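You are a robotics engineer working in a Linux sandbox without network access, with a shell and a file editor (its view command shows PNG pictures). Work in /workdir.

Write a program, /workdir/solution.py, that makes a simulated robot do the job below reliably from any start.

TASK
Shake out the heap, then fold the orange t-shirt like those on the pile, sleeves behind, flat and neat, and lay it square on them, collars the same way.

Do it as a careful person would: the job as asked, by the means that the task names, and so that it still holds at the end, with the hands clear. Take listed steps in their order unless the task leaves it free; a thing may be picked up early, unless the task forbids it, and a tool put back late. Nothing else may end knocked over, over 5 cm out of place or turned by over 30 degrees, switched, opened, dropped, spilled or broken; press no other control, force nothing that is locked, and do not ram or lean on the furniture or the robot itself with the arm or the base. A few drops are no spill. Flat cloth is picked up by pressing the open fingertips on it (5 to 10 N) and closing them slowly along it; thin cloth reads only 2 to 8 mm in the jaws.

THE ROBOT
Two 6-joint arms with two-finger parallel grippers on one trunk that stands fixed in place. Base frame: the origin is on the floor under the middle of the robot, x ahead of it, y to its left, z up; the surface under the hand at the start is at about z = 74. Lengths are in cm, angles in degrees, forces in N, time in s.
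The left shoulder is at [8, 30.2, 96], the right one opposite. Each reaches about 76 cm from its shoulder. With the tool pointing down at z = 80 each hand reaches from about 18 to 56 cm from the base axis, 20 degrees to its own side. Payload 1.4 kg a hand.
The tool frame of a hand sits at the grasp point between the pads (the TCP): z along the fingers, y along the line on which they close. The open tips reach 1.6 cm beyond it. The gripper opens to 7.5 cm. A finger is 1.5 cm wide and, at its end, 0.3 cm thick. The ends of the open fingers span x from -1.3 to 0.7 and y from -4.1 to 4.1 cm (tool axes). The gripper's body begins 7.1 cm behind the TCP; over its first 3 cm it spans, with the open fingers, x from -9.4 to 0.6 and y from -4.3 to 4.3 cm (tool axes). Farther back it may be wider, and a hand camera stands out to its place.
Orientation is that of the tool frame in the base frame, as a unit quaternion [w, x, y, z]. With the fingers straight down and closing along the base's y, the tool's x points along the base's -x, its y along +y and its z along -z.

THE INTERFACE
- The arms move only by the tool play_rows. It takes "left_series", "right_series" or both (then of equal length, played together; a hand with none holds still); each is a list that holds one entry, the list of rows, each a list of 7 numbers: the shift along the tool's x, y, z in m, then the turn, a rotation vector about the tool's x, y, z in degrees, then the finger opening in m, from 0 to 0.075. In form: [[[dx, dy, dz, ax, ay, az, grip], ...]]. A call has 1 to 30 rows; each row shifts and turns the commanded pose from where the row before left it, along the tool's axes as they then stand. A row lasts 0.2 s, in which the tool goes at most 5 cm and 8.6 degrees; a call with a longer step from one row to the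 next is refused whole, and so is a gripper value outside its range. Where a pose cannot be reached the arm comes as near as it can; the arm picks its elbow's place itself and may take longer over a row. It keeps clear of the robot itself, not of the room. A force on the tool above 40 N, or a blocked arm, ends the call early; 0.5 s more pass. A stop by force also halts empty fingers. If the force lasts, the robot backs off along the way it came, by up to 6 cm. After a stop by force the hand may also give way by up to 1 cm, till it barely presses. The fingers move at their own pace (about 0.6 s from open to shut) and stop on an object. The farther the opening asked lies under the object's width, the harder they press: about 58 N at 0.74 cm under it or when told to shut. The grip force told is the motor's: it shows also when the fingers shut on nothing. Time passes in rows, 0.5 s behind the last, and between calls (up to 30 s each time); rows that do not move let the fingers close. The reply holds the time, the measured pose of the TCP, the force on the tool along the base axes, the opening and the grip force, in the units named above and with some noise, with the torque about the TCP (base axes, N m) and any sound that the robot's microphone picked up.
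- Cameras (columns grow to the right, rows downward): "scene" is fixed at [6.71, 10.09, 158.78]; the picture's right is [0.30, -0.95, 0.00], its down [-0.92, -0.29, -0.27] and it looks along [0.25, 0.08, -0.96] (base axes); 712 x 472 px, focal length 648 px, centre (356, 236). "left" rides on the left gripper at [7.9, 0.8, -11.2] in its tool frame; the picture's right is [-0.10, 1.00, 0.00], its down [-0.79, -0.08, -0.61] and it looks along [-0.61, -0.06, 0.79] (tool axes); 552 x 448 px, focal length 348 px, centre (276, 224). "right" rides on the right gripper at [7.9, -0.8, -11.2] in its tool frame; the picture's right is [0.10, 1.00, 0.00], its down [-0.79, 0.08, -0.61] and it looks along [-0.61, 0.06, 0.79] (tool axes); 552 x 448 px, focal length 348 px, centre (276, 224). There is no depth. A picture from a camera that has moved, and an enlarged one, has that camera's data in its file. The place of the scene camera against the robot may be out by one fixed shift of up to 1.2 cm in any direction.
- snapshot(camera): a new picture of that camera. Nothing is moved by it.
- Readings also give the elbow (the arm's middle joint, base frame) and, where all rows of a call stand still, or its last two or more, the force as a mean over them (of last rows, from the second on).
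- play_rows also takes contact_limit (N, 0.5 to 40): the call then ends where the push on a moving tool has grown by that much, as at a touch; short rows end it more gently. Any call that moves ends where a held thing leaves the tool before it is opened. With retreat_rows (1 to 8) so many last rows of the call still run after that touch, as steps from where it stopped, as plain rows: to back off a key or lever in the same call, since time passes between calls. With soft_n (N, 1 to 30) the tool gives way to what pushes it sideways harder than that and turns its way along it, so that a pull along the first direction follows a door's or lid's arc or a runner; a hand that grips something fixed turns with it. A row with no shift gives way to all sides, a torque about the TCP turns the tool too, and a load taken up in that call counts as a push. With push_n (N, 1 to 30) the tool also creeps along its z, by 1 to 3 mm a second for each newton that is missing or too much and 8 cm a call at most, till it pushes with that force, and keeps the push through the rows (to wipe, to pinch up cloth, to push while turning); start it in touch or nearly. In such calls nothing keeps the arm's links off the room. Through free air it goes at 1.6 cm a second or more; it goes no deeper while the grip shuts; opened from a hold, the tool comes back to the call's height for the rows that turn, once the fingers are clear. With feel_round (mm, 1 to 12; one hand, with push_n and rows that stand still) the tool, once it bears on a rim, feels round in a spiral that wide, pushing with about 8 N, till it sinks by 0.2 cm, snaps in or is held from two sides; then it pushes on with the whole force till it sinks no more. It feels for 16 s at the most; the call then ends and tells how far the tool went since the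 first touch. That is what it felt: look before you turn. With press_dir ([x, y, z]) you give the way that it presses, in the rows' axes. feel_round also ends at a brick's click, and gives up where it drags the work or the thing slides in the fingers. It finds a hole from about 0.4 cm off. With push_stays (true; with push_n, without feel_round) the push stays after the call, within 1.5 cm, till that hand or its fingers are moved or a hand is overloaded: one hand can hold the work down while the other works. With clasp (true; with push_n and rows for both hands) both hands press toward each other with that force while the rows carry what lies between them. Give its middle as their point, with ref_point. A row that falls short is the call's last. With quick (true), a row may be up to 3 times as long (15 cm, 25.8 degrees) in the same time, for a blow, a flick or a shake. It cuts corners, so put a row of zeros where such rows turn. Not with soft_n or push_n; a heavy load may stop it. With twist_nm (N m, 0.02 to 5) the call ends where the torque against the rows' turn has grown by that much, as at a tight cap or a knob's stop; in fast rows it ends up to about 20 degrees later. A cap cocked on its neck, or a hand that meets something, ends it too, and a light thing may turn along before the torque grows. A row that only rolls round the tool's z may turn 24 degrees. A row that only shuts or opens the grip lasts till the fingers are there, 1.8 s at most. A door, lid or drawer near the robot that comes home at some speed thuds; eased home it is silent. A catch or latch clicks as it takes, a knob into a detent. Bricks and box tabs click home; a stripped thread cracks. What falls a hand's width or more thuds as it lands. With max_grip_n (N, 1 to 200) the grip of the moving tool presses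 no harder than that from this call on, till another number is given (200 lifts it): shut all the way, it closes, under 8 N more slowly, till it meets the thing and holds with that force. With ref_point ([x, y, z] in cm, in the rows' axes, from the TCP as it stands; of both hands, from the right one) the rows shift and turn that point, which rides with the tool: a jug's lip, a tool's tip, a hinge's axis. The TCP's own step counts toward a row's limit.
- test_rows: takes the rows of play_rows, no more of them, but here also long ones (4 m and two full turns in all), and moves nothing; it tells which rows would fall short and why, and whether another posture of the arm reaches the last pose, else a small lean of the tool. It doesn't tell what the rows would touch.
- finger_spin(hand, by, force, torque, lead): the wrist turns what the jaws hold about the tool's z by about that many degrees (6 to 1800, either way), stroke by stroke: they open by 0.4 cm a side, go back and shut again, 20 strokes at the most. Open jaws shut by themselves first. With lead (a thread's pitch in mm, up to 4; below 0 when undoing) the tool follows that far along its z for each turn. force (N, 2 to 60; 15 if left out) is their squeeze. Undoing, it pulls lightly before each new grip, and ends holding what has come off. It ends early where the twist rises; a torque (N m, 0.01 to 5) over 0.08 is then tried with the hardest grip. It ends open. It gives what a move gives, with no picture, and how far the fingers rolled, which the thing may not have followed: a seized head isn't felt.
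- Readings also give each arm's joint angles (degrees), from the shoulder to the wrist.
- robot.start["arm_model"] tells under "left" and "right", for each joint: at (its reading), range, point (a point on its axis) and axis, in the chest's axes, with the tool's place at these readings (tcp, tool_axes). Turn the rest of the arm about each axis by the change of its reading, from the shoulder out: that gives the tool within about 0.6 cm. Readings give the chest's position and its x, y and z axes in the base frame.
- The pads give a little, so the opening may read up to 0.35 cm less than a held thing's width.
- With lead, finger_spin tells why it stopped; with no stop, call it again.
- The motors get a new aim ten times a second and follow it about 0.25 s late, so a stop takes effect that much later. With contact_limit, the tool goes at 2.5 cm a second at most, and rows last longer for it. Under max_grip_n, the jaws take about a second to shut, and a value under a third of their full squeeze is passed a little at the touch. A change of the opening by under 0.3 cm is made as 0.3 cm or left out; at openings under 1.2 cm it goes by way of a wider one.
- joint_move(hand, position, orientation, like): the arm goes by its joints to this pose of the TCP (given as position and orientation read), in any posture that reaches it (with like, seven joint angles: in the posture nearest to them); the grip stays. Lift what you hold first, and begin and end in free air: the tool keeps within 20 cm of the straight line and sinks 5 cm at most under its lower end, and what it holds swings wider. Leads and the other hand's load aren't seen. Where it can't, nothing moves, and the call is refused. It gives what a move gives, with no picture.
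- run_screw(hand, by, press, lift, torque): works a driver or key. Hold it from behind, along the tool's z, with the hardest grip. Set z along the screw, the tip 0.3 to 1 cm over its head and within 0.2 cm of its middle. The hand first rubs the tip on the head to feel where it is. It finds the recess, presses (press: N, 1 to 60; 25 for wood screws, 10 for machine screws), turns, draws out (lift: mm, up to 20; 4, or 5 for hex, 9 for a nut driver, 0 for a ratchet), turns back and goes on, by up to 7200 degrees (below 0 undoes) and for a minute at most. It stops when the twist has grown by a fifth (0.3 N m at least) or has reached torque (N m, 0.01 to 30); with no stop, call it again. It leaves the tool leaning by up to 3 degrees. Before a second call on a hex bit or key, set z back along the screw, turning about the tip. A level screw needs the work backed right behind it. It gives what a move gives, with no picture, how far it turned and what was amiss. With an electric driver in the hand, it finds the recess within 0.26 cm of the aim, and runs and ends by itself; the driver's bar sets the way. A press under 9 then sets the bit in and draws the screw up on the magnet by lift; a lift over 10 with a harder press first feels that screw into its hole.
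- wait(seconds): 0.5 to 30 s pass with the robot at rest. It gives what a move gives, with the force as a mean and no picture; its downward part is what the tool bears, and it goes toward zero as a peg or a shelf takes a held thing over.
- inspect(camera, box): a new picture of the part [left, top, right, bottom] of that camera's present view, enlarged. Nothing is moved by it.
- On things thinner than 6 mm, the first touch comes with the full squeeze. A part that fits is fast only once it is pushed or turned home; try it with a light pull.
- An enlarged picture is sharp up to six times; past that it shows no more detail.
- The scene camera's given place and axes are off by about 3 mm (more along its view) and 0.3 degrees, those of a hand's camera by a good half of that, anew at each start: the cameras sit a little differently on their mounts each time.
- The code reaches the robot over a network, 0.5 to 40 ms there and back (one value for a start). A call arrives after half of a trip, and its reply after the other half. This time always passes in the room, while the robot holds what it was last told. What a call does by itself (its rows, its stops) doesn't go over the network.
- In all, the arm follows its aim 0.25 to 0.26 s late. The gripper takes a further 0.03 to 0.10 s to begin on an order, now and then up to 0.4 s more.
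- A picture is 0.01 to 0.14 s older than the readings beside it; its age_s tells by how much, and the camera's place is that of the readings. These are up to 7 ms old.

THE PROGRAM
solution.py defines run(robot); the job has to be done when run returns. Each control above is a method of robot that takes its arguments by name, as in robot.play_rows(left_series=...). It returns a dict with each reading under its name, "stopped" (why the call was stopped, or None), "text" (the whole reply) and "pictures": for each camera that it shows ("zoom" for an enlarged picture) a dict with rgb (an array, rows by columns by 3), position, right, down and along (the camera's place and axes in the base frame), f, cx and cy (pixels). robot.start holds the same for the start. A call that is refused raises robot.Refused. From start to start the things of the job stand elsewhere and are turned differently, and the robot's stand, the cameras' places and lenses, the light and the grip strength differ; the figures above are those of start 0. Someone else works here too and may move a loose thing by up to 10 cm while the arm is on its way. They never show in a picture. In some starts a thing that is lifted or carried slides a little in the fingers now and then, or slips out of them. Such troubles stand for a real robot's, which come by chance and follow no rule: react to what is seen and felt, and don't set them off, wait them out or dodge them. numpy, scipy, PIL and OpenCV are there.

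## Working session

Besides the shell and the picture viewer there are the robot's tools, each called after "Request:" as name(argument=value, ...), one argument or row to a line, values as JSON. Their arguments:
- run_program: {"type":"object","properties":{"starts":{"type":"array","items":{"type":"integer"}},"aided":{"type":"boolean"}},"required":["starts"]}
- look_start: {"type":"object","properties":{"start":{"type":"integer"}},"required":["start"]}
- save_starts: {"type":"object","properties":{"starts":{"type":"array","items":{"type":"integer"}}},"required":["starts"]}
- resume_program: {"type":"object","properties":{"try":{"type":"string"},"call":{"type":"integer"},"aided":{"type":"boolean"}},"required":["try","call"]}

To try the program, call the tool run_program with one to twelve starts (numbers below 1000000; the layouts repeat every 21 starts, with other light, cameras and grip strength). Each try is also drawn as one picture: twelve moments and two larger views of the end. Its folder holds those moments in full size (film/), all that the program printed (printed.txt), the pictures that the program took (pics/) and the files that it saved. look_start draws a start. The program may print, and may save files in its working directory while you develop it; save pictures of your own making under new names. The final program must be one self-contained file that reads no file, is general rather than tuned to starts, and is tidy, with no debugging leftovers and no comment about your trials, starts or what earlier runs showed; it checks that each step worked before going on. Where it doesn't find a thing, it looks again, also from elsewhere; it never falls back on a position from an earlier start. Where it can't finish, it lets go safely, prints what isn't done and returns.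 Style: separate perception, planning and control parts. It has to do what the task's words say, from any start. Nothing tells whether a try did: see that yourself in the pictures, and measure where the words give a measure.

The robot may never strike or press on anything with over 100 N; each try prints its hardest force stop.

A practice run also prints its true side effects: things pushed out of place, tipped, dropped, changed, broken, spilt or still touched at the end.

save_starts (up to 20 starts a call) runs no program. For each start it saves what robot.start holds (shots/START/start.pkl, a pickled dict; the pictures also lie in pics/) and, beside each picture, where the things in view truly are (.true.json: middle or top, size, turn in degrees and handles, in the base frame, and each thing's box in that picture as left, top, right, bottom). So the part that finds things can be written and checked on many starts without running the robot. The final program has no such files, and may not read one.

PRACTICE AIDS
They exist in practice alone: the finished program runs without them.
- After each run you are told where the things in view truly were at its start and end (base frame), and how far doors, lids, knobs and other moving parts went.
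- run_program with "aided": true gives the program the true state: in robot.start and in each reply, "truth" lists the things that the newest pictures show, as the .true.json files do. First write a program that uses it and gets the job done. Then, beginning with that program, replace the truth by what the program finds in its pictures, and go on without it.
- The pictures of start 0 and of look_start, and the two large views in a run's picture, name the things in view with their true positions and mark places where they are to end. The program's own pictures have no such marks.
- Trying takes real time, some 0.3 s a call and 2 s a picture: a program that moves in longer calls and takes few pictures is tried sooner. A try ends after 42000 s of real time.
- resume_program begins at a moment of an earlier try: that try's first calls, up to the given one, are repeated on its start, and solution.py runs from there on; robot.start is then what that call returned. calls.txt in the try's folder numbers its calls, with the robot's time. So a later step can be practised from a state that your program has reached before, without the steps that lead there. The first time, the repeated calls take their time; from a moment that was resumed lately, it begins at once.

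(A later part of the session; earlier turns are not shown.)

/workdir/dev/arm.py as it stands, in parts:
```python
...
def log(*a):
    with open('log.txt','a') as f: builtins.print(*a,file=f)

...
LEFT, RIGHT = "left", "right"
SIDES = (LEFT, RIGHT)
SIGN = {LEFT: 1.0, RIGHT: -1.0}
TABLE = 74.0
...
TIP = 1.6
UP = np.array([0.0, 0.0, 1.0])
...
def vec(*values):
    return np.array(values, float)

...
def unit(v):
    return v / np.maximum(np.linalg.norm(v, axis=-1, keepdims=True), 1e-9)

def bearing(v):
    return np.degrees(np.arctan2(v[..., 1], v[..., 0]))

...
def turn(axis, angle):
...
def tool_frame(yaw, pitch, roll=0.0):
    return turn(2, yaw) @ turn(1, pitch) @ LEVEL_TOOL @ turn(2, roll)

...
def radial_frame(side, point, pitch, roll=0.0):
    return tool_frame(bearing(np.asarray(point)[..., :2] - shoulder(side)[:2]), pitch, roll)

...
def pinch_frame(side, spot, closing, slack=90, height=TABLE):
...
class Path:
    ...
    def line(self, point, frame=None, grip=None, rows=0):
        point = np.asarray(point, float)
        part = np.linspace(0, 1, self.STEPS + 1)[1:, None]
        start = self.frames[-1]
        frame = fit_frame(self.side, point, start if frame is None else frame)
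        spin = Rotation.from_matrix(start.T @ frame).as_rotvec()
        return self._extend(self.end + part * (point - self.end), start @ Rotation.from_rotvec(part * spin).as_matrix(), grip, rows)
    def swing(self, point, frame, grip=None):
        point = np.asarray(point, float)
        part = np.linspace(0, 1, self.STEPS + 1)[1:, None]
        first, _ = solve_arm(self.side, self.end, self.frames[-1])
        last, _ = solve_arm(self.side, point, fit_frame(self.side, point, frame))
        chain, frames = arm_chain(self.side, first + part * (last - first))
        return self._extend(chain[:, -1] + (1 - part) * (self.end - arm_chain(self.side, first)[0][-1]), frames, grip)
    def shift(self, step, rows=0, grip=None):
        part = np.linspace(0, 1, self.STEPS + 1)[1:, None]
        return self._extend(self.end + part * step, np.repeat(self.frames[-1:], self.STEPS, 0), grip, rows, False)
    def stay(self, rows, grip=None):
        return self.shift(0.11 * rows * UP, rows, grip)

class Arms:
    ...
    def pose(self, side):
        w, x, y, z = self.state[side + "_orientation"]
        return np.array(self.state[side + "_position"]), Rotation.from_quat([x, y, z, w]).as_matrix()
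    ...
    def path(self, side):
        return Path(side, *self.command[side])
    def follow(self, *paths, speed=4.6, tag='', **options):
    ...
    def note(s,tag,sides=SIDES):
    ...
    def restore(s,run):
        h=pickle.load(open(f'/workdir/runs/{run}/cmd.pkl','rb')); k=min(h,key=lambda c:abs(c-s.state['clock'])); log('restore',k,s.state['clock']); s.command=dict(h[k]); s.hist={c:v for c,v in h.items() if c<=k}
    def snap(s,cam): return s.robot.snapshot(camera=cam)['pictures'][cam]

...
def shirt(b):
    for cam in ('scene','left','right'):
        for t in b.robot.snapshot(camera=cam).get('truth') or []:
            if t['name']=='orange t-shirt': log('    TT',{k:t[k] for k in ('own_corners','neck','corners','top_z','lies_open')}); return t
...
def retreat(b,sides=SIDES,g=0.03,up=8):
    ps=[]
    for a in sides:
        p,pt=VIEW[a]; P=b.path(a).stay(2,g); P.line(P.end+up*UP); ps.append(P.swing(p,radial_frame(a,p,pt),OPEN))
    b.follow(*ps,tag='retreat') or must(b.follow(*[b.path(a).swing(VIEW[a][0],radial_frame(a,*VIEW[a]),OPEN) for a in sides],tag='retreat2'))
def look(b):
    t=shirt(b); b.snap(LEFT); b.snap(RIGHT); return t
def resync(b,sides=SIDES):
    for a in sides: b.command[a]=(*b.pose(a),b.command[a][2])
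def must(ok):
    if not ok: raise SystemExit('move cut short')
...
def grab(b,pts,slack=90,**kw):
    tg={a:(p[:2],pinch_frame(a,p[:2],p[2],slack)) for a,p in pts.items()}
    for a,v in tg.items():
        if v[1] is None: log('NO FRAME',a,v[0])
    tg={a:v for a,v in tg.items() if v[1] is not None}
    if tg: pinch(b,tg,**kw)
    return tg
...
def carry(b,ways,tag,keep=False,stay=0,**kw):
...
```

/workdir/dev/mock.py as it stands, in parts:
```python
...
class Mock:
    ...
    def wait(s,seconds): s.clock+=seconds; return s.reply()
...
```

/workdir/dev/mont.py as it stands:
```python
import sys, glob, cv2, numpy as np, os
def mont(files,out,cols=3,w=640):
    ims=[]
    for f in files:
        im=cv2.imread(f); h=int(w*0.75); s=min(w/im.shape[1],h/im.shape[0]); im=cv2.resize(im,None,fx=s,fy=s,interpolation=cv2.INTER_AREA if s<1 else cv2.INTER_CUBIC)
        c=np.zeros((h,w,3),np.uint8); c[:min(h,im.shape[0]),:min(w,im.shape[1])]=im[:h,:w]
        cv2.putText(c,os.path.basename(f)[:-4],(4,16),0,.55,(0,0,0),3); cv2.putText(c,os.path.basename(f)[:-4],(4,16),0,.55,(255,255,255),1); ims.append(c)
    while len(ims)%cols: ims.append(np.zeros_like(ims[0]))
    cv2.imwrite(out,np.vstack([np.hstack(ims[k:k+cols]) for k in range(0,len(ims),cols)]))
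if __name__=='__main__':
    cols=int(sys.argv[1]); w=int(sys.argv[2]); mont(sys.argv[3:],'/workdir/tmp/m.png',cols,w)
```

View /workdir/tmp/m.png

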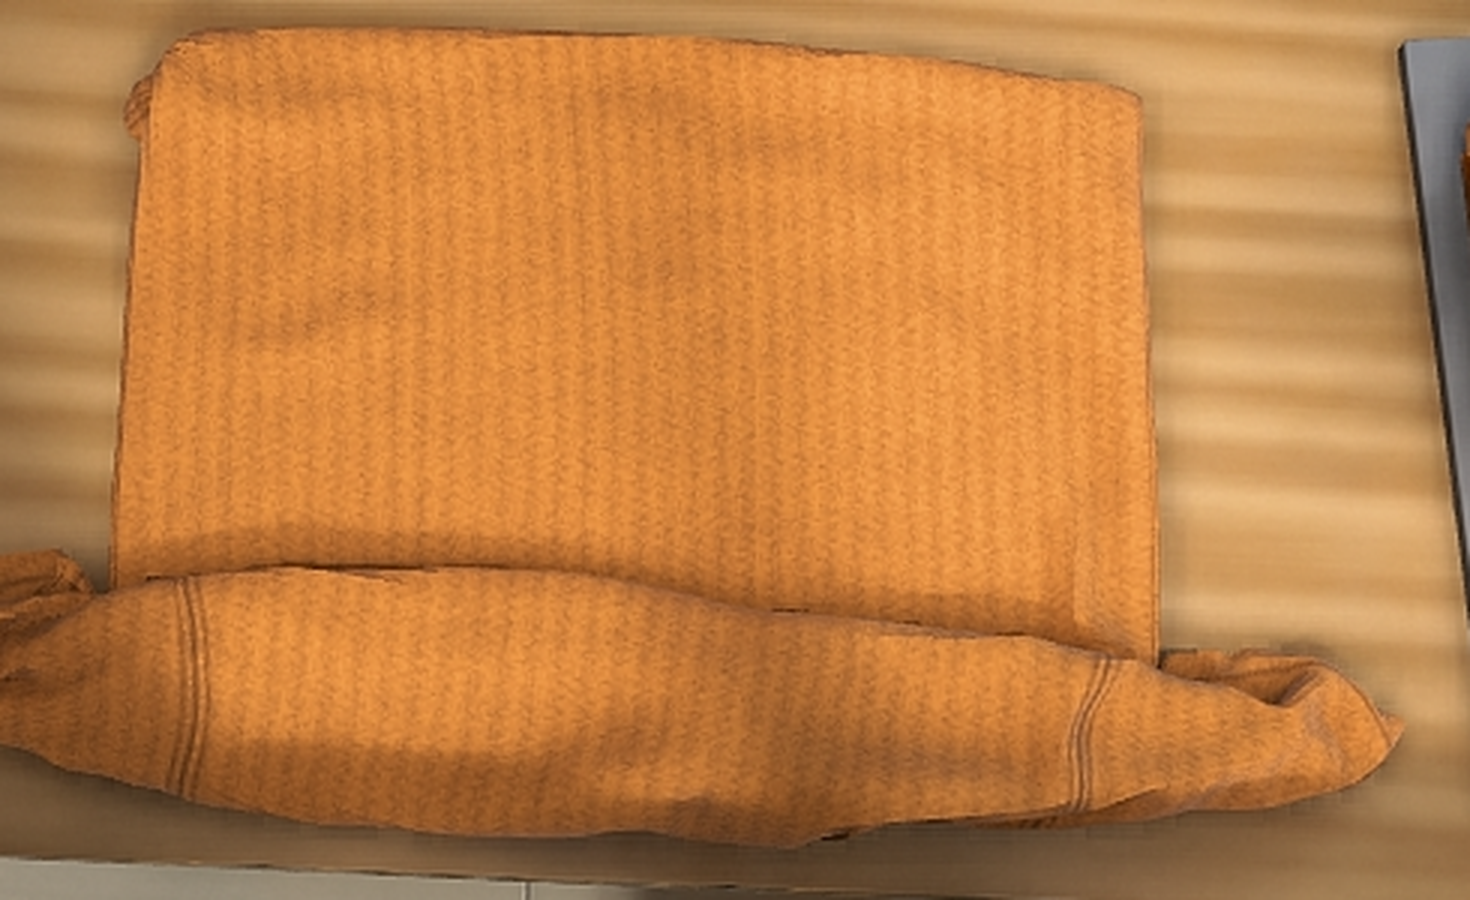

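```bash
cd /workdir
cat > solution.py <<'E'
import sys; sys.path.insert(0,'/workdir/dev')
from arm import *
import arm
L,R=LEFT,RIGHT
def run(robot):
    try: go(robot)
    except SystemExit as e: log('ABORT',e)
def pair(pts,half,yc): return {a:[(x,yc+SIGN[a]*half,z) for x,z in pts] for a in SIDES}
def go(robot):
    b=Arms(robot); b.restore('011_start13'); resync(b); yc=18
    arm.VIEW={L:(vec(30,52,105),72),R:(vec(30,-22,105),72)}
    carry(b,pair([(42,90),(33,125),(33,133)],34.5,yc),'lift',stay=6)
    carry(b,pair([(34,127),(40,119),(64,95),(65,88)],34.5,yc),'lay',speed=3)
    retreat(b); t=shirt(b)
    hl,hr=[np.array(c[:2]) for c in sorted(t['own_corners'][:2],key=lambda c:-c[1])]
    u=unit(hl-hr); n=vec(u[1],-u[0]); a0=bearing(u)
    trials=[{L:(2,0,.04,2.4),R:(2,0,.075,2.4)},{L:(1.0,90,.05,2.4),R:(2,0,.05,4.5)},{L:(2,0,.025,1.2),R:(2.5,90,.075,3.5)}]
    for tr in trials:
        tip={};fr={}
        for a,(ins,cl,op,dp) in tr.items():
            xy=(hl-9*u if a==L else hr+9*u)+ins*n; fr[a]=pinch_frame(a,xy,a0+cl,10); tip[a]=vec(*xy,TABLE)-fr[a][:,2]*TIP
        log('TRIAL',tr)
        must(b.follow(*[b.path(a).swing(tip[a]+9*UP,fr[a],tr[a][2]).line(tip[a]+2.5*UP,fr[a]) for a in tr],tag='hover'))
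        fix={a:(tip[a]-b.pose(a)[0])*[.7,.7,0] for a in tr}
        b.follow(*[b.path(a).shift(fix[a]-1.2*UP,1).shift(-(tr[a][3]+1.3)*UP,4).stay(1) for a in tr],tag='press'); b.snap('scene')
        b.follow(*[b.path(a).stay(3,0) for a in tr],tag='close')
        b.follow(*[b.path(a).line(tip[a]+5*UP).line(tip[a]+vec(8,0,12)) for a in tr],tag='up',speed=3); b.snap('scene'); b.snap(L); b.snap(R)
        b.follow(*[b.path(a).line(tip[a]+vec(-1,0,1)).stay(3,.05).shift(8*UP) for a in tr],tag='down',speed=3)
    retreat(b); shirt(b)
E
cat dev/dry.sh; TRUTH="dict(own_corners=[[33,41,74],[33,-5,74],[60,50,74],[60,-10,74]],neck=[60,18,74])" dev/dry.sh 13 2>&1 | tail -30 | cut -c1-200
```

```text
#!/bin/bash
mkdir -p /workdir/tmp/dry; cd /workdir/tmp/dry; rm -f log.txt; python3 /workdir/dev/mock.py "$@" 2>&1 | tail -8; grep WARN log.txt | head -12; grep clock log.txt | tail -1
[retreat] real 0 clock 47.3 | l [ 30.  52. 105.] e[0. 0. 0.] 0d F[-0.2, 0.7, 0.5] gap 7.5 | r [ 30. -22. 105.] e[0. 0. 0.] 0d F[-0.1, 0.0, 0.4] gap 7.5
```

Request:
resume_program(
  try="011_start13",
  call=29,
  aided=true,
)

```text
start 13: the program ran to its end; ended at 113 s after 33 calls; force stops 0; side effects: shirt board was pushed out of place; picture: runs/016_start13/film.png
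truly, at the start (base frame, cm): orange t-shirt middle [31.6, 22.6, 78.6], its own corners (two of the hem, then the upper outer ends) [[21.8, 26.9, 74.2], [25.0, 25.0, 74.1], [22.0, 18.7, 77.0], [22.1, 20.0, 74.4]], the middle of its top edge [37.4, 20.5, 81.9], 12% lying open; folded orange t-shirt middle [43.3, -32.0, 77.9], turned -79.0 degrees; folded orange t-shirt middle [42.6, -31.5, 76.0], turned -82.0 degrees; shirt board middle [43.1, -31.8, 74.5], turned -81.0 degrees
truly, at the end (base frame, cm): orange t-shirt middle [54.5, 18.0, 75.0], its own corners (two of the hem, then the upper outer ends) [[32.9, 36.6, 74.2], [37.0, -0.5, 74.6], [59.4, -15.0, 74.1], [59.2, 51.3, 74.1]], the middle of its top edge [62.9, 16.0, 74.6], 47% lying open; folded orange t-shirt middle [44.2, -37.5, 77.9], turned -83.0 degrees; folded orange t-shirt middle [43.5, -37.0, 76.0], turned -86.0 degrees; shirt board middle [44.0, -37.3, 74.5], turned -84.0 degrees
```

```bash
cd /workdir && grep -v "^    T " runs/016_start13/log.txt | cut -c1-260; ls runs/016_start13/pics/*.png; python3 dev/mont.py 3 620 runs/016_start13/pics/*scene.png
```

```text
restore 51.6 51.6
[lift] real 43 clock 56.1 | l [ 34.2  52.5 132.7] e[ 1.2  0.  -0.9] 3d F[-1.5, -2.9, -7.7] gap 0.23 | r [ 32.8 -15.7 132.4] e[-0.2  0.8 -1.3] 3d F[-1.9, 0.6, -6.0] gap 0.19
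[lay] real 33 clock 60.7 | l [64.8 52.6 87.4] e[-0.2  0.  -0.6] 2d F[-5.2, -1.9, -0.8] gap 0.21 | r [ 64.8 -16.3  87.8] e[-0.2  0.2 -0.2] 3d F[-11.3, -2.1, -2.8] gap 0.17
[retreat] real 13 clock 64.6 | l [ 31.1  52.8 104.9] e[ 1.1  0.8 -0.1] 3d F[3.9, 1.3, 4.0] gap 7.49 | r [ 30.8 -22.6 104.9] e[ 0.8 -0.6 -0.1] 3d F[2.2, 0.3, 3.4] gap 7.49
    TT {'own_corners': [[36.7, 44.5, 75.3], [34.8, -0.7, 74.3], [63.9, -14.3, 74.1], [63.5, 53.3, 74.1]], 'neck': [67.8, 18.0, 74.6], 'corners': [[65.1, -16.9, 74.8], [65.8, 52.7, 75.0], [36.7, 44.5, 75.3], [33.5, -1.1, 74.2]], 'top_z': 78.9, 'lies_open': 0.55
TRIAL {'left': (2, 0, 0.04, 2.4), 'right': (2, 0, 0.075, 2.4)}
[hover] real 5 clock 67.5 | l [38.  35.9 78.3] e[-0.3  0.4  0.2] 1d F[-0.9, -0.7, 1.0] gap 3.99 | r [37.4  6.5 77.4] e[ 0.2 -1.7 -0.7] 3d F[-6.8, -6.9, 0.4] gap 7.49
[press] real 19 clock 69.3 | l [38.5 35.7 75.7] e[-0.1  0.6  2.4] 1d F[-1.9, 0.7, 16.4] gap 4.01 | r [37.8  8.2 76. ] e[ 0.8 -1.2  2.7] 2d F[-0.6, -3.4, 10.8] gap 7.47
[close] real 22 clock 70.9 | l [38.5 35.6 75.7] e[-0.1  0.5  2.1] 1d F[-1.6, -1.2, 16.5] gap 0.32 | r [37.7  9.2 75.9] e[ 0.7 -0.1  2.3] 2d F[4.5, 3.5, 11.5] gap 0.55
[up] real 23 clock 73.0 | l [46.6 35.4 87.3] e[ 0.3 -0.1 -0.3] 2d F[-6.2, -1.7, 0.5] gap 0.3 | r [44.4  8.3 84.8] e[-0.8  0.1 -2.8] 4d F[-0.9, 0.8, -3.1] gap 0.49
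[down] real 65 clock 80.6 | l [37.4 35.5 83.7] e[ 0.1  0.  -1.3] 1d F[0.1, -0.4, -2.1] gap 5.04 | r [36.2  6.9 82.4] e[ 0.  -1.3 -2.5] 2d F[0.0, -0.5, -2.0] gap 5.0
TRIAL {'left': (1.0, 90, 0.05, 2.4), 'right': (2, 0, 0.05, 4.5)}
[hover] real 3 clock 83.7 | l [36.2 35.2 78.1] e[-1.1 -0.3  0. ] 4d F[0.3, 0.0, 1.3] gap 5.04 | r [36.9  7.  77.7] e[-0.2 -1.2 -0.4] 3d F[0.2, 0.7, 0.9] gap 5.0
[press] real 14 clock 85.5 | l [37.1 35.4 75.6] e[-1.  -0.2  2.3] 3d F[-5.4, 0.5, 20.5] gap 5.04 | r [38.   7.9 75.7] e[ 0.7 -1.2  4.5] 1d F[-5.2, -6.9, 17.4] gap 4.98
[close] real 18 clock 87.1 | l [37.7 35.3 75.6] e[-0.4 -0.3  1.9] 3d F[-3.3, -0.4, 16.2] gap 0.53 | r [38.1  8.4 75.7] e[ 0.7 -0.7  4.2] 1d F[-6.1, -6.6, 15.8] gap 0.46
[up] real 23 clock 89.4 | l [45.4 35.4 87.6] e[ 0.1 -0.1 -0. ] 2d F[-5.2, -2.2, -1.3] gap 0.42 | r [44.5  8.3 84.7] e[-0.7  0.1 -2.9] 4d F[-1.0, -0.2, -2.3] gap 0.42
[down] real 28 clock 92.4 | l [36.4 35.7 84. ] e[ 0.1  0.2 -0.9] 1d F[0.3, -0.8, -1.6] gap 4.98 | r [36.4  7.  82.3] e[ 0.3 -1.2 -2.6] 3d F[0.4, -0.6, -1.3] gap 5.0
TRIAL {'left': (2, 0, 0.025, 1.2), 'right': (2.5, 90, 0.075, 3.5)}
[hover] real 5 clock 96.5 | l [37.1 35.8 78.2] e[-1.2  0.4  0.1] 3d F[0.4, 0.3, 0.2] gap 2.47 | r [37.7  6.  77.6] e[ 0.  -2.  -0.5] 3d F[-0.1, -0.3, -0.2] gap 7.49
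[press] real 19 clock 98.3 | l [38.1 35.6 75.8] e[-1.1  0.5  1.2] 2d F[-5.2, -1.5, 10.3] gap 2.47 | r [38.5  7.9 76.1] e[ 0.8 -1.5  3.9] 3d F[-5.9, -7.8, 16.2] gap 7.49
[close] real 15 clock 99.4 | l [38.2 35.6 75.8] e[-1.   0.5  0.9] 2d F[-5.1, 0.4, 8.6] gap 0.17 | r [38.9  8.2 76.2] e[ 1.2 -1.2  3.6] 4d F[-3.7, -4.8, 14.7] gap 2.68
[up] real 21 clock 101.5 | l [46.6 35.8 87.5] e[ 0.2  0.4 -0.1] 1d F[-7.4, -1.8, -0.6] gap 0.17 | r [46.1  7.3 85.8] e[ 0.4 -0.7 -1.8] 3d F[-2.8, -2.0, -1.6] gap 0.49
[down] real 59 clock 109.1 | l [37.4 35.4 83.7] e[ 0.  -0.  -1.2] 1d F[0.6, -1.3, -1.7] gap 4.98 | r [37.2  6.6 82.5] e[ 0.5 -1.4 -2.4] 3d F[0.7, -1.4, -1.5] gap 5.05
[retreat] real 2 clock 113.2 | l [ 30.6  52.4 103.7] e[ 0.6  0.5 -1.3] 3d F[0.2, -0.5, -2.5] gap 7.47 | r [ 30.8 -22.  104.8] e[ 0.8  0.  -0.2] 4d F[2.3, 1.6, 3.6] gap 7.49
    TT {'own_corners': [[32.9, 36.6, 74.2], [37.0, -0.5, 74.6], [59.4, -15.0, 74.1], [59.2, 51.3, 74.1]], 'neck': [62.9, 16.0, 74.6], 'corners': [[35.7, -1.9, 74.8], [60.8, -17.3, 74.8], [59.9, 52.0, 75.3], [31.9, 37.6, 74.2]], 'top_z': 78.5, 'lies_open': 0.47
runs/016_start13/pics/046_scene.png
runs/016_start13/pics/049_scene.png
runs/016_start13/pics/052_scene.png
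runs/016_start13/pics/053_left.png
runs/016_start13/pics/054_right.png
runs/016_start13/pics/059_scene.png
runs/016_start13/pics/062_scene.png
runs/016_start13/pics/063_left.png
runs/016_start13/pics/064_right.png
runs/016_start13/pics/069_scene.png
runs/016_start13/pics/072_scene.png
runs/016_start13/pics/073_left.png
runs/016_start13/pics/074_right.png
runs/016_start13/pics/078_scene.png
```

View /workdir/tmp/m.png

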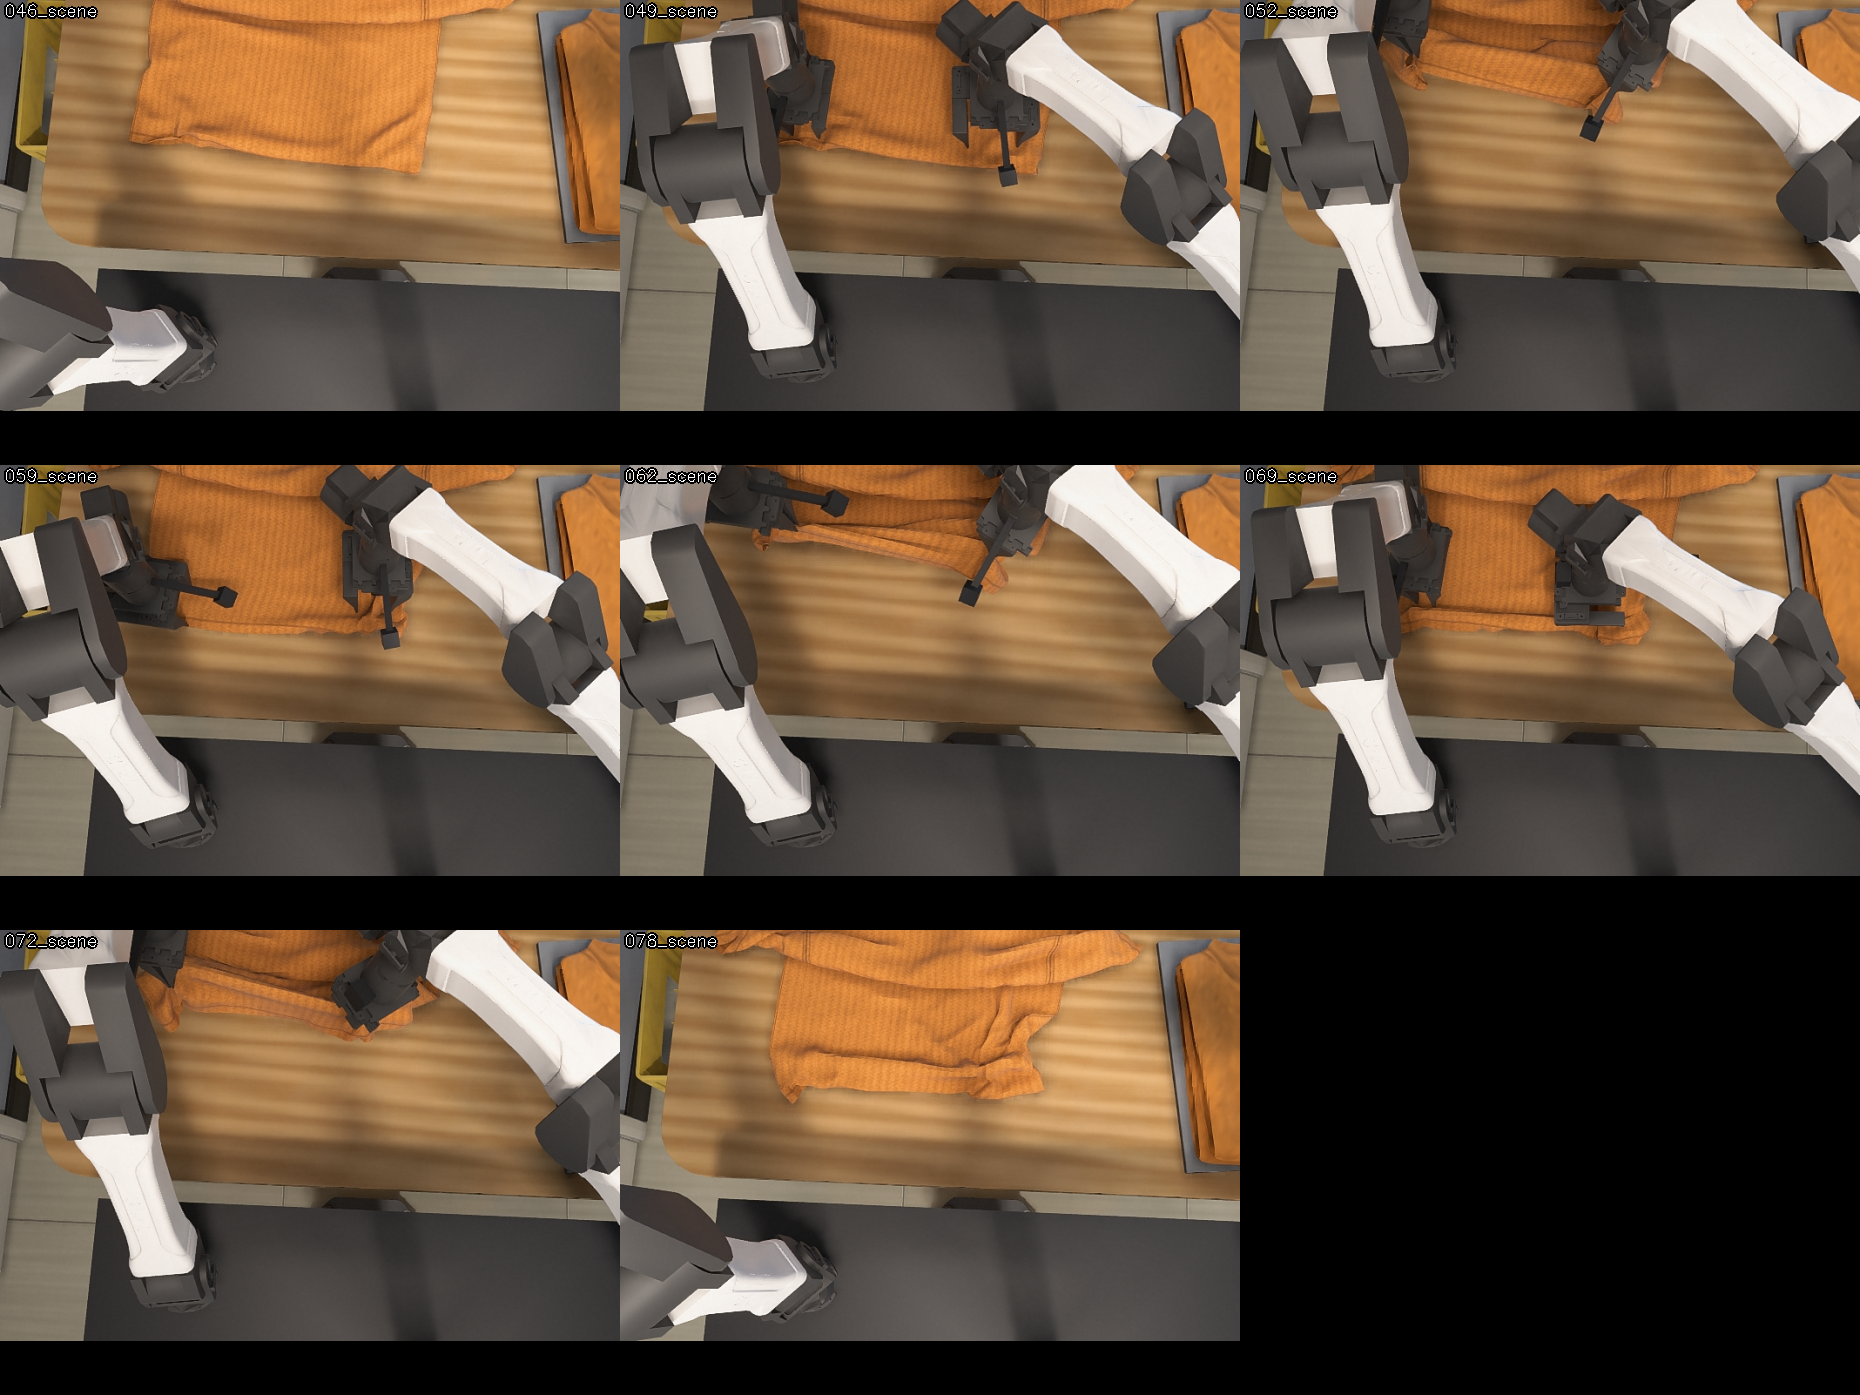

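```bash
cd /workdir && python3 dev/mont.py 3 600 runs/016_start13/pics/0{53,63,73}_left.png runs/016_start13/pics/0{54,64,74}_right.png
```

```text
(no output)
```

View /workdir/tmp/m.png

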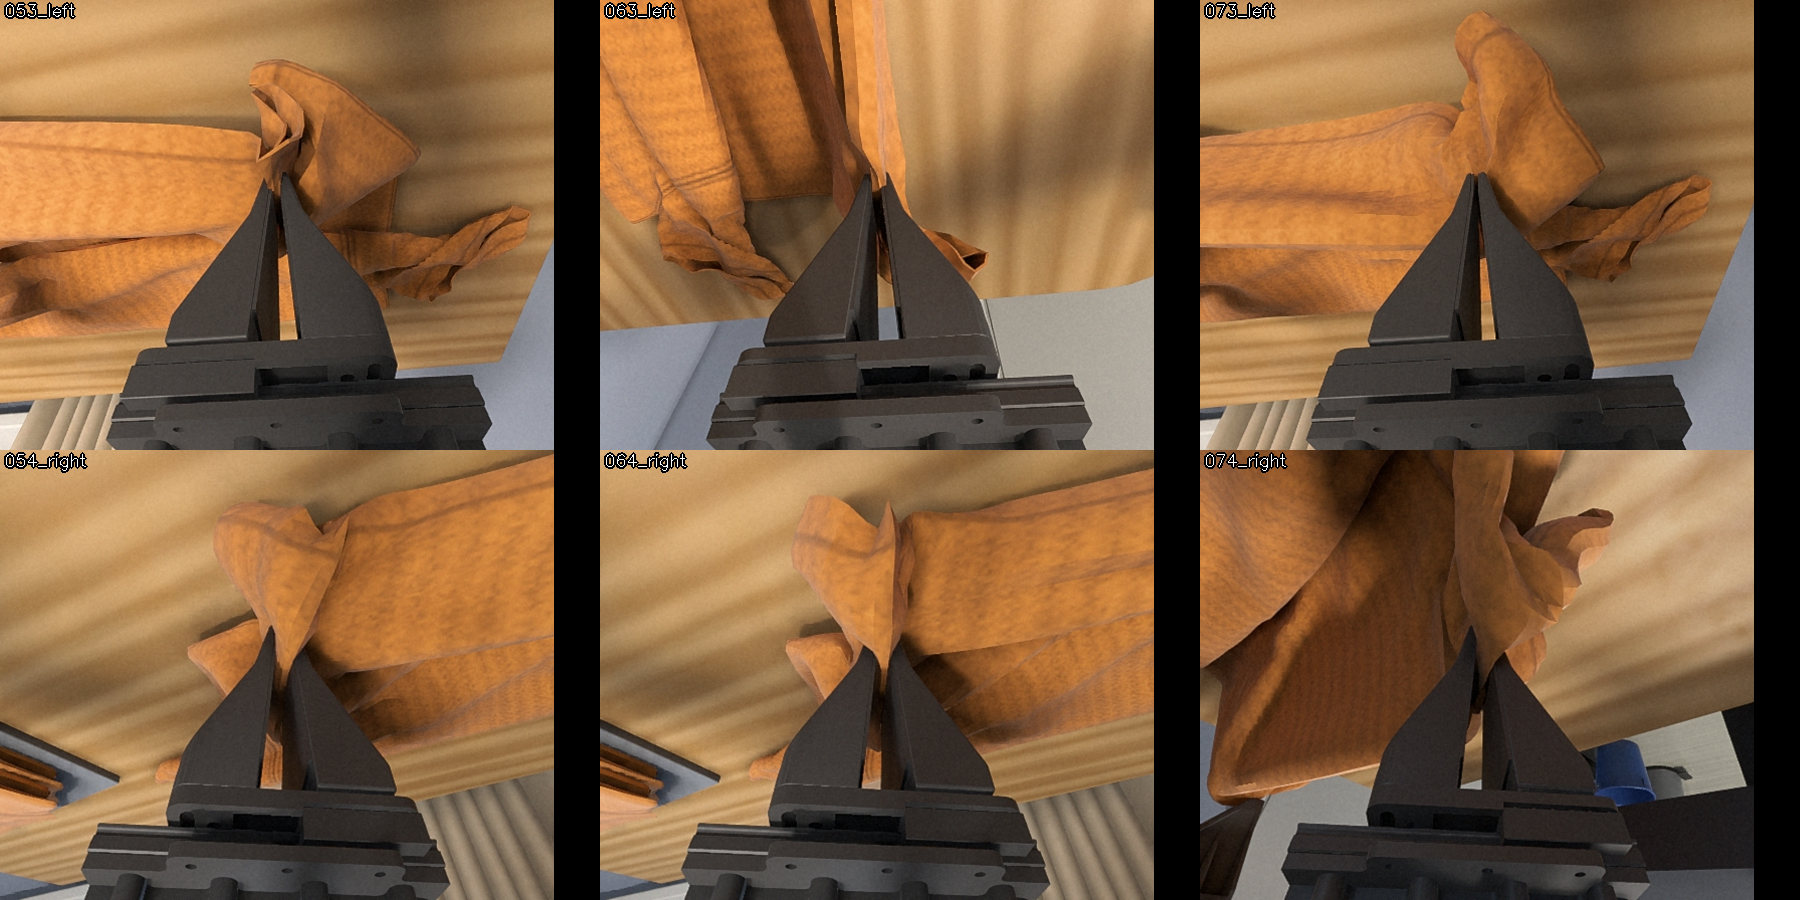

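```bash
cd /workdir
sed -n 1,25p runs/007_start13/calls.txt; tail -5 runs/007_start13/log.txt | cut -c1-300; head -8 runs/011_start13/log.txt | cut -c1-300
cat > solution.py <<'E'
import sys; sys.path.insert(0,'/workdir/dev')
from arm import *
import arm
L,R=LEFT,RIGHT
def run(robot):
    try: go(robot)
    except SystemExit as e: log('ABORT',e)
def pair(pts,half,yc): return {a:[(x,yc+SIGN[a]*half,z) for x,z in pts] for a in SIDES}
def go(robot):
    b=Arms(robot); yc=20
    for a in SIDES: b.command[a]=(*b.pose(a),0.)
    b.note('start')
    arm.VIEW={L:(vec(30,52,105),72),R:(vec(30,-22,105),72)}
    carry(b,pair([(45,142),(53,141)],21.5,yc),'hang',stay=6,speed=3); shirt(b)
    carry(b,pair([(53,137),(49,131),(24,106),(24,104),(37,91),(37,90),(25,78)],21.5,yc),'lay',speed=3)
    retreat(b); t=look(b)
    hl,hr=[np.array(c[:2]) for c in sorted(t['own_corners'][:2],key=lambda c:-c[1])]; n=np.array(t['neck'][:2])
    u=unit(hl-hr); ax=vec(u[1],-u[0])
    A=n-14.3*u-2.2*ax; C=(hl+hr)/2-14.3*u+1.8*ax; log('A',A,'C',C)
    grab(b,{R:(*A,90),L:(*C,90)},opening=.04)
    b.snap(L); b.snap(R)
    ps=[]
    for a,y,mid in ((L,50,(30,22,100)),(R,-10,(50,-2,100))):
        P=b.path(a); P.line(P.end+8*UP); P.line(mid,radial_frame(a,vec(*mid),70,-SIGN[a]*0)); p=vec(36,y,128); P.line(p,radial_frame(a,p,30,0)); ps.append(P.stay(6))
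    must(b.follow(*ps,tag='liftAC')); shirt(b); b.snap(L); b.snap(R)
    carry(b,pair([(36,123),(54,104.5),(54,102.5),(26.5,77)],30.2,20),'layAC',speed=2.5)
    retreat(b); t=look(b)
E
TRUTH="dict(own_corners=[[25,41,74],[25,-1,74],[45,50,74],[45,-10,74]],neck=[54,20,74])" dev/dry.sh 13 2>&1 | tail -30 | cut -c1-200
```

```text
1 0.0 s inspect
2 2.6 s play_rows
3 5.1 s play_rows
4 9.6 s play_rows
5 9.6 s snapshot
6 11.9 s play_rows
7 12.0 s snapshot
8 14.5 s play_rows
9 14.5 s snapshot
10 17.0 s play_rows
11 21.0 s play_rows
12 21.0 s snapshot
13 21.0 s snapshot
14 23.9 s play_rows
15 23.9 s snapshot
16 26.1 s play_rows
17 26.1 s snapshot
18 28.8 s play_rows
19 28.8 s snapshot
20 28.8 s snapshot
21 28.8 s snapshot
variant 0 Fri Jan  1 13:44:27 2027
[back] real 22 clock 32.2 | l [ 22.4  34.6 141.5] e[ 1.4 -1.9 -0.5] 4d F[5.9, 3.1, -2.5] gap 0.17 | r [ 21.1  -8.1 141.6] e[ 0.1  0.4 -0.4] 1d F[2.2, 0.4, -1.5] gap 0.19
    T [[22.1, 36.4, 141.2], [23.1, -5.9, 139.7], [18.2, -1.8, 90.0], [20.6, 37.0, 86.7]] neck [20.5, 13.0, 77.1] open 0.1
[lay] real 43 clock 38.8 | l [43.2 35.9 80.3] e[-0.7 -0.6 -1. ] 3d F[5.1, -1.5, -2.1] gap 0.17 | r [43.6 -8.6 80.2] e[-0.4 -0.1 -1.2] 2d F[7.2, 4.3, -1.6] gap 0.19
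    T [[42.5, 35.8, 79.4], [43.8, -9.5, 77.6], [42.0, -10.3, 74.1], [43.4, 39.9, 74.1]] neck [29.5, 17.6, 74.2] open 0.45
[lay] real 9 clock 39.7 | l [38.7 36.  77.5] e[-0.3 -0.5 -0.5] 2d F[3.9, -0.8, -1.7] gap 0.17 | r [38.7 -8.4 77.1] e[-0.3  0.1 -0.9] 1d F[5.6, 3.6, -1.8] gap 0.19
    T [[38.0, 36.0, 76.5], [38.9, -9.4, 74.7], [40.7, -10.7, 74.1], [42.7, 40.7, 74.1]] neck [28.2, 17.8, 74.2] open 0.43
[retreat] real 16 clock 42.6 | l [ 30.4  42.1 110.1] e[0.4 0.1 0.1] 1d F[-1.4, -2.2, -2.1] gap 7.5 | r [ 33.6 -15.6 109.9] e[ 0.6  0.4 -0.1] 1d F[-1.5, 0.6, -0.9] gap 7.5
[retreat] real 0 clock 33.4 | l [ 30.  52. 105.] e[0. 0. 0.] 0d F[-0.2, 0.7, 0.5] gap 7.5 | r [ 30. -22. 105.] e[0. 0. 0.] 0d F[-0.1, 0.0, 0.4] gap 7.5tail: cannot open 'runs/007_start13/log.txt' for reading: No such file or directory
```

```bash
cd /workdir && python3 - <<'E'
s=open('solution.py').read()
a=s.index("    grab(b,{R:(*A"); 
s=s[:a]+'''    tg=grab(b,{R:(*A,115),L:(*C,115)},opening=.04)
    b.snap(L); b.snap(R)
    F={a:tg[a][1] for a in SIDES}; ps=[]
    for a,y,mid in ((L,50,(30,22,100)),(R,-10,(50,-2,100))):
        P=b.path(a); P.line(P.end+8*UP); P.line(mid,turn(2,-50)@F[a]); F[a]=tool_frame(-65,90); P.line(vec(36,y,128),F[a]); ps.append(P.stay(6))
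    must(b.follow(*ps,tag='liftAC')); shirt(b); b.snap(L); b.snap(R)
    ps=[]
    for a,pts in pair([(36,123),(54,104.5),(54,102.5),(26.5,77)],30.2,20).items():
        P=b.path(a)
        for p in pts: P.line(p,F[a])
        ps.append(P)
    must(b.follow(*ps,tag='layAC',speed=2.5)); b.snap('scene')
    retreat(b); t=look(b)
'''
open('solution.py','w').write(s)
E
TRUTH="dict(own_corners=[[25,41,74],[25,-1,74],[45,50,74],[45,-10,74]],neck=[54,20,74])" dev/dry.sh 13 2>&1 | tail -30 | cut -c1-200; cut -c1-150 tmp/dry/log.txt
```

```text
WARN reach liftAC left [ 36.   50.  128.7] 3 -3.6
WARN reach liftAC right [ 36.  -10.  128.7] 3 -3.6
[retreat] real 0 clock 36.1 | l [ 30.  52. 105.] e[0. 0. 0.] 0d F[-0.2, 0.7, 0.5] gap 7.5 | r [ 30. -22. 105.] e[0. 0. 0.] 0d F[-0.1, 0.0, 0.4] gap 7.5
[start] real 0 clock 0.0 | l [28.7 32.3 99.4] e[0. 0. 0.] 0d F[-0.2, 0.7, 0.5] gap 7.5 | r [27.   0.8 99.4] e[0. 0. 0.] 0d F[-0.1, 0.0, 0.4] gap 7.5
    T [[25, 41, 74], [25, -1, 74], [45, 50, 74], [45, -10, 74]] neck [54, 20, 74] open 0.12
[hang] real 0 clock 5.5 | l [ 53.   41.5 141.7] e[0. 0. 0.] 0d F[-0.2, 0.7, 0.5] gap 0.6 | r [ 53.   -1.5 141.7] e[0. 0. 0.] 0d F[-0.1, 0.0, 0.4] gap 
    T [[25, 41, 74], [25, -1, 74], [45, 50, 74], [45, -10, 74]] neck [54, 20, 74] open 0.12
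    TT {'own_corners': [[25, 41, 74], [25, -1, 74], [45, 50, 74], [45, -10, 74]], 'neck': [54, 20, 74], 'corners': [[36.2, 10.9, 75.1], [40.3, 31.2, 8
[lay] real 0 clock 11.8 | l [25.  41.5 78. ] e[0. 0. 0.] 0d F[-0.2, 0.7, 0.5] gap 0.6 | r [25.  -1.5 78. ] e[0. 0. 0.] 0d F[-0.1, 0.0, 0.4] gap 0.6
    T [[25, 41, 74], [25, -1, 74], [45, 50, 74], [45, -10, 74]] neck [54, 20, 74] open 0.12
[retreat] real 0 clock 14.5 | l [ 30.  52. 105.] e[0. 0. 0.] 0d F[-0.2, 0.7, 0.5] gap 7.5 | r [ 30. -22. 105.] e[0. 0. 0.] 0d F[-0.1, 0.0, 0.4] gap 7.
    T [[25, 41, 74], [25, -1, 74], [45, 50, 74], [45, -10, 74]] neck [54, 20, 74] open 0.12
    TT {'own_corners': [[25, 41, 74], [25, -1, 74], [45, 50, 74], [45, -10, 74]], 'neck': [54, 20, 74], 'corners': [[36.2, 10.9, 75.1], [40.3, 31.2, 8
A [51.8  5.7] C [26.8  5.7]
[hover] real 0 clock 17.8 | r [51.2  5.4 78. ] e[0. 0. 0.] 0d F[-0.1, 0.0, 0.4] gap 4.0 | l [26.8  5.7 78.1] e[0. 0. 0.] 0d F[-0.2, 0.7, 0.5] gap 4.0
    T [[25, 41, 74], [25, -1, 74], [45, 50, 74], [45, -10, 74]] neck [54, 20, 74] open 0.12
[pinch] real 0 clock 19.7 | r [51.2  5.4 73.4] e[0. 0. 0.] 0d F[-0.1, 0.0, 0.4] gap 0.6 | l [26.8  5.7 73.5] e[0. 0. 0.] 0d F[-0.2, 0.7, 0.5] gap 0.6
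    T [[25, 41, 74], [25, -1, 74], [45, 50, 74], [45, -10, 74]] neck [54, 20, 74] open 0.12
WARN reach liftAC left [ 36.   50.  128.7] 3 -3.6
WARN reach liftAC right [ 36.  -10.  128.7] 3 -3.6
[liftAC] real 0 clock 24.8 | l [ 36.   50.  128.7] e[0. 0. 0.] 0d F[-0.2, 0.7, 0.5] gap 0.6 | r [ 36.  -10.  128.7] e[0. 0. 0.] 0d F[-0.1, 0.0, 0.4] g
    T [[25, 41, 74], [25, -1, 74], [45, 50, 74], [45, -10, 74]] neck [54, 20, 74] open 0.12
    TT {'own_corners': [[25, 41, 74], [25, -1, 74], [45, 50, 74], [45, -10, 74]], 'neck': [54, 20, 74], 'corners': [[36.2, 10.9, 75.1], [40.3, 31.2, 8
[layAC] real 0 clock 31.3 | l [28.3 50.2 78.7] e[0. 0. 0.] 0d F[-0.2, 0.7, 0.5] gap 0.6 | r [ 28.3 -10.2  78.7] e[0. 0. 0.] 0d F[-0.1, 0.0, 0.4] gap 0
    T [[25, 41, 74], [25, -1, 74], [45, 50, 74], [45, -10, 74]] neck [54, 20, 74] open 0.12
[layAC] real 0 clock 32.0 | l [26.5 50.2 77. ] e[0. 0. 0.] 0d F[-0.2, 0.7, 0.5] gap 0.6 | r [ 26.5 -10.2  77. ] e[0. 0. 0.] 0d F[-0.1, 0.0, 0.4] gap 0
    T [[25, 41, 74], [25, -1, 74], [45, 50, 74], [45, -10, 74]] neck [54, 20, 74] open 0.12
[retreat] real 0 clock 36.1 | l [ 30.  52. 105.] e[0. 0. 0.] 0d F[-0.2, 0.7, 0.5] gap 7.5 | r [ 30. -22. 105.] e[0. 0. 0.] 0d F[-0.1, 0.0, 0.4] gap 7.
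    T [[25, 41, 74], [25, -1, 74], [45, 50, 74], [45, -10, 74]] neck [54, 20, 74] open 0.12
    TT {'own_corners': [[25, 41, 74], [25, -1, 74], [45, 50, 74], [45, -10, 74]], 'neck': [54, 20, 74], 'corners': [[36.2, 10.9, 75.1], [40.3, 31.2, 8
```

```bash
cd /workdir && python3 - <<'E'
s=open('dev/arm.py').read()
s=s.replace("        return self.shift(0.11 * rows * UP, rows, grip)","        return self.shift((0 if grip is None else 0.15) * rows * UP, rows, grip)")
open('dev/arm.py','w').write(s)
E
TRUTH="dict(own_corners=[[25,41,74],[25,-1,74],[45,50,74],[45,-10,74]],neck=[54,20,74])" dev/dry.sh 13 2>&1 | tail -30 | cut -c1-200
```

```text
[retreat] real 0 clock 35.4 | l [ 30.  52. 105.] e[0. 0. 0.] 0d F[-0.2, 0.7, 0.5] gap 7.5 | r [ 30. -22. 105.] e[0. 0. 0.] 0d F[-0.1, 0.0, 0.4] gap 7.5
```

Request:
resume_program(
  try="007_start13",
  call=18,
  aided=true,
)

```text
start 13: the program ran to its end; ended at 63 s after 21 calls; force stops 0; side effects: none; picture: runs/017_start13/film.png
truly, at the start (base frame, cm): orange t-shirt middle [31.6, 22.6, 78.6], its own corners (two of the hem, then the upper outer ends) [[21.8, 26.9, 74.2], [25.0, 25.0, 74.1], [22.0, 18.7, 77.0], [22.1, 20.0, 74.4]], the middle of its top edge [37.4, 20.5, 81.9], 12% lying open; folded orange t-shirt middle [43.3, -32.0, 77.9], turned -79.0 degrees; folded orange t-shirt middle [42.6, -31.5, 76.0], turned -82.0 degrees; shirt board middle [43.1, -31.8, 74.5], turned -81.0 degrees
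truly, at the end (base frame, cm): orange t-shirt middle [39.6, 17.0, 75.0], its own corners (two of the hem, then the upper outer ends) [[39.4, 48.5, 74.2], [31.2, 52.3, 74.2], [41.6, -1.0, 76.5], [40.3, 4.9, 74.1]], the middle of its top edge [43.1, -13.6, 74.2], 50% lying open; folded orange t-shirt middle [43.3, -32.0, 77.9], turned -79.0 degrees; folded orange t-shirt middle [42.6, -31.5, 76.0], turned -82.0 degrees; shirt board middle [43.1, -31.8, 74.5], turned -81.0 degrees
```

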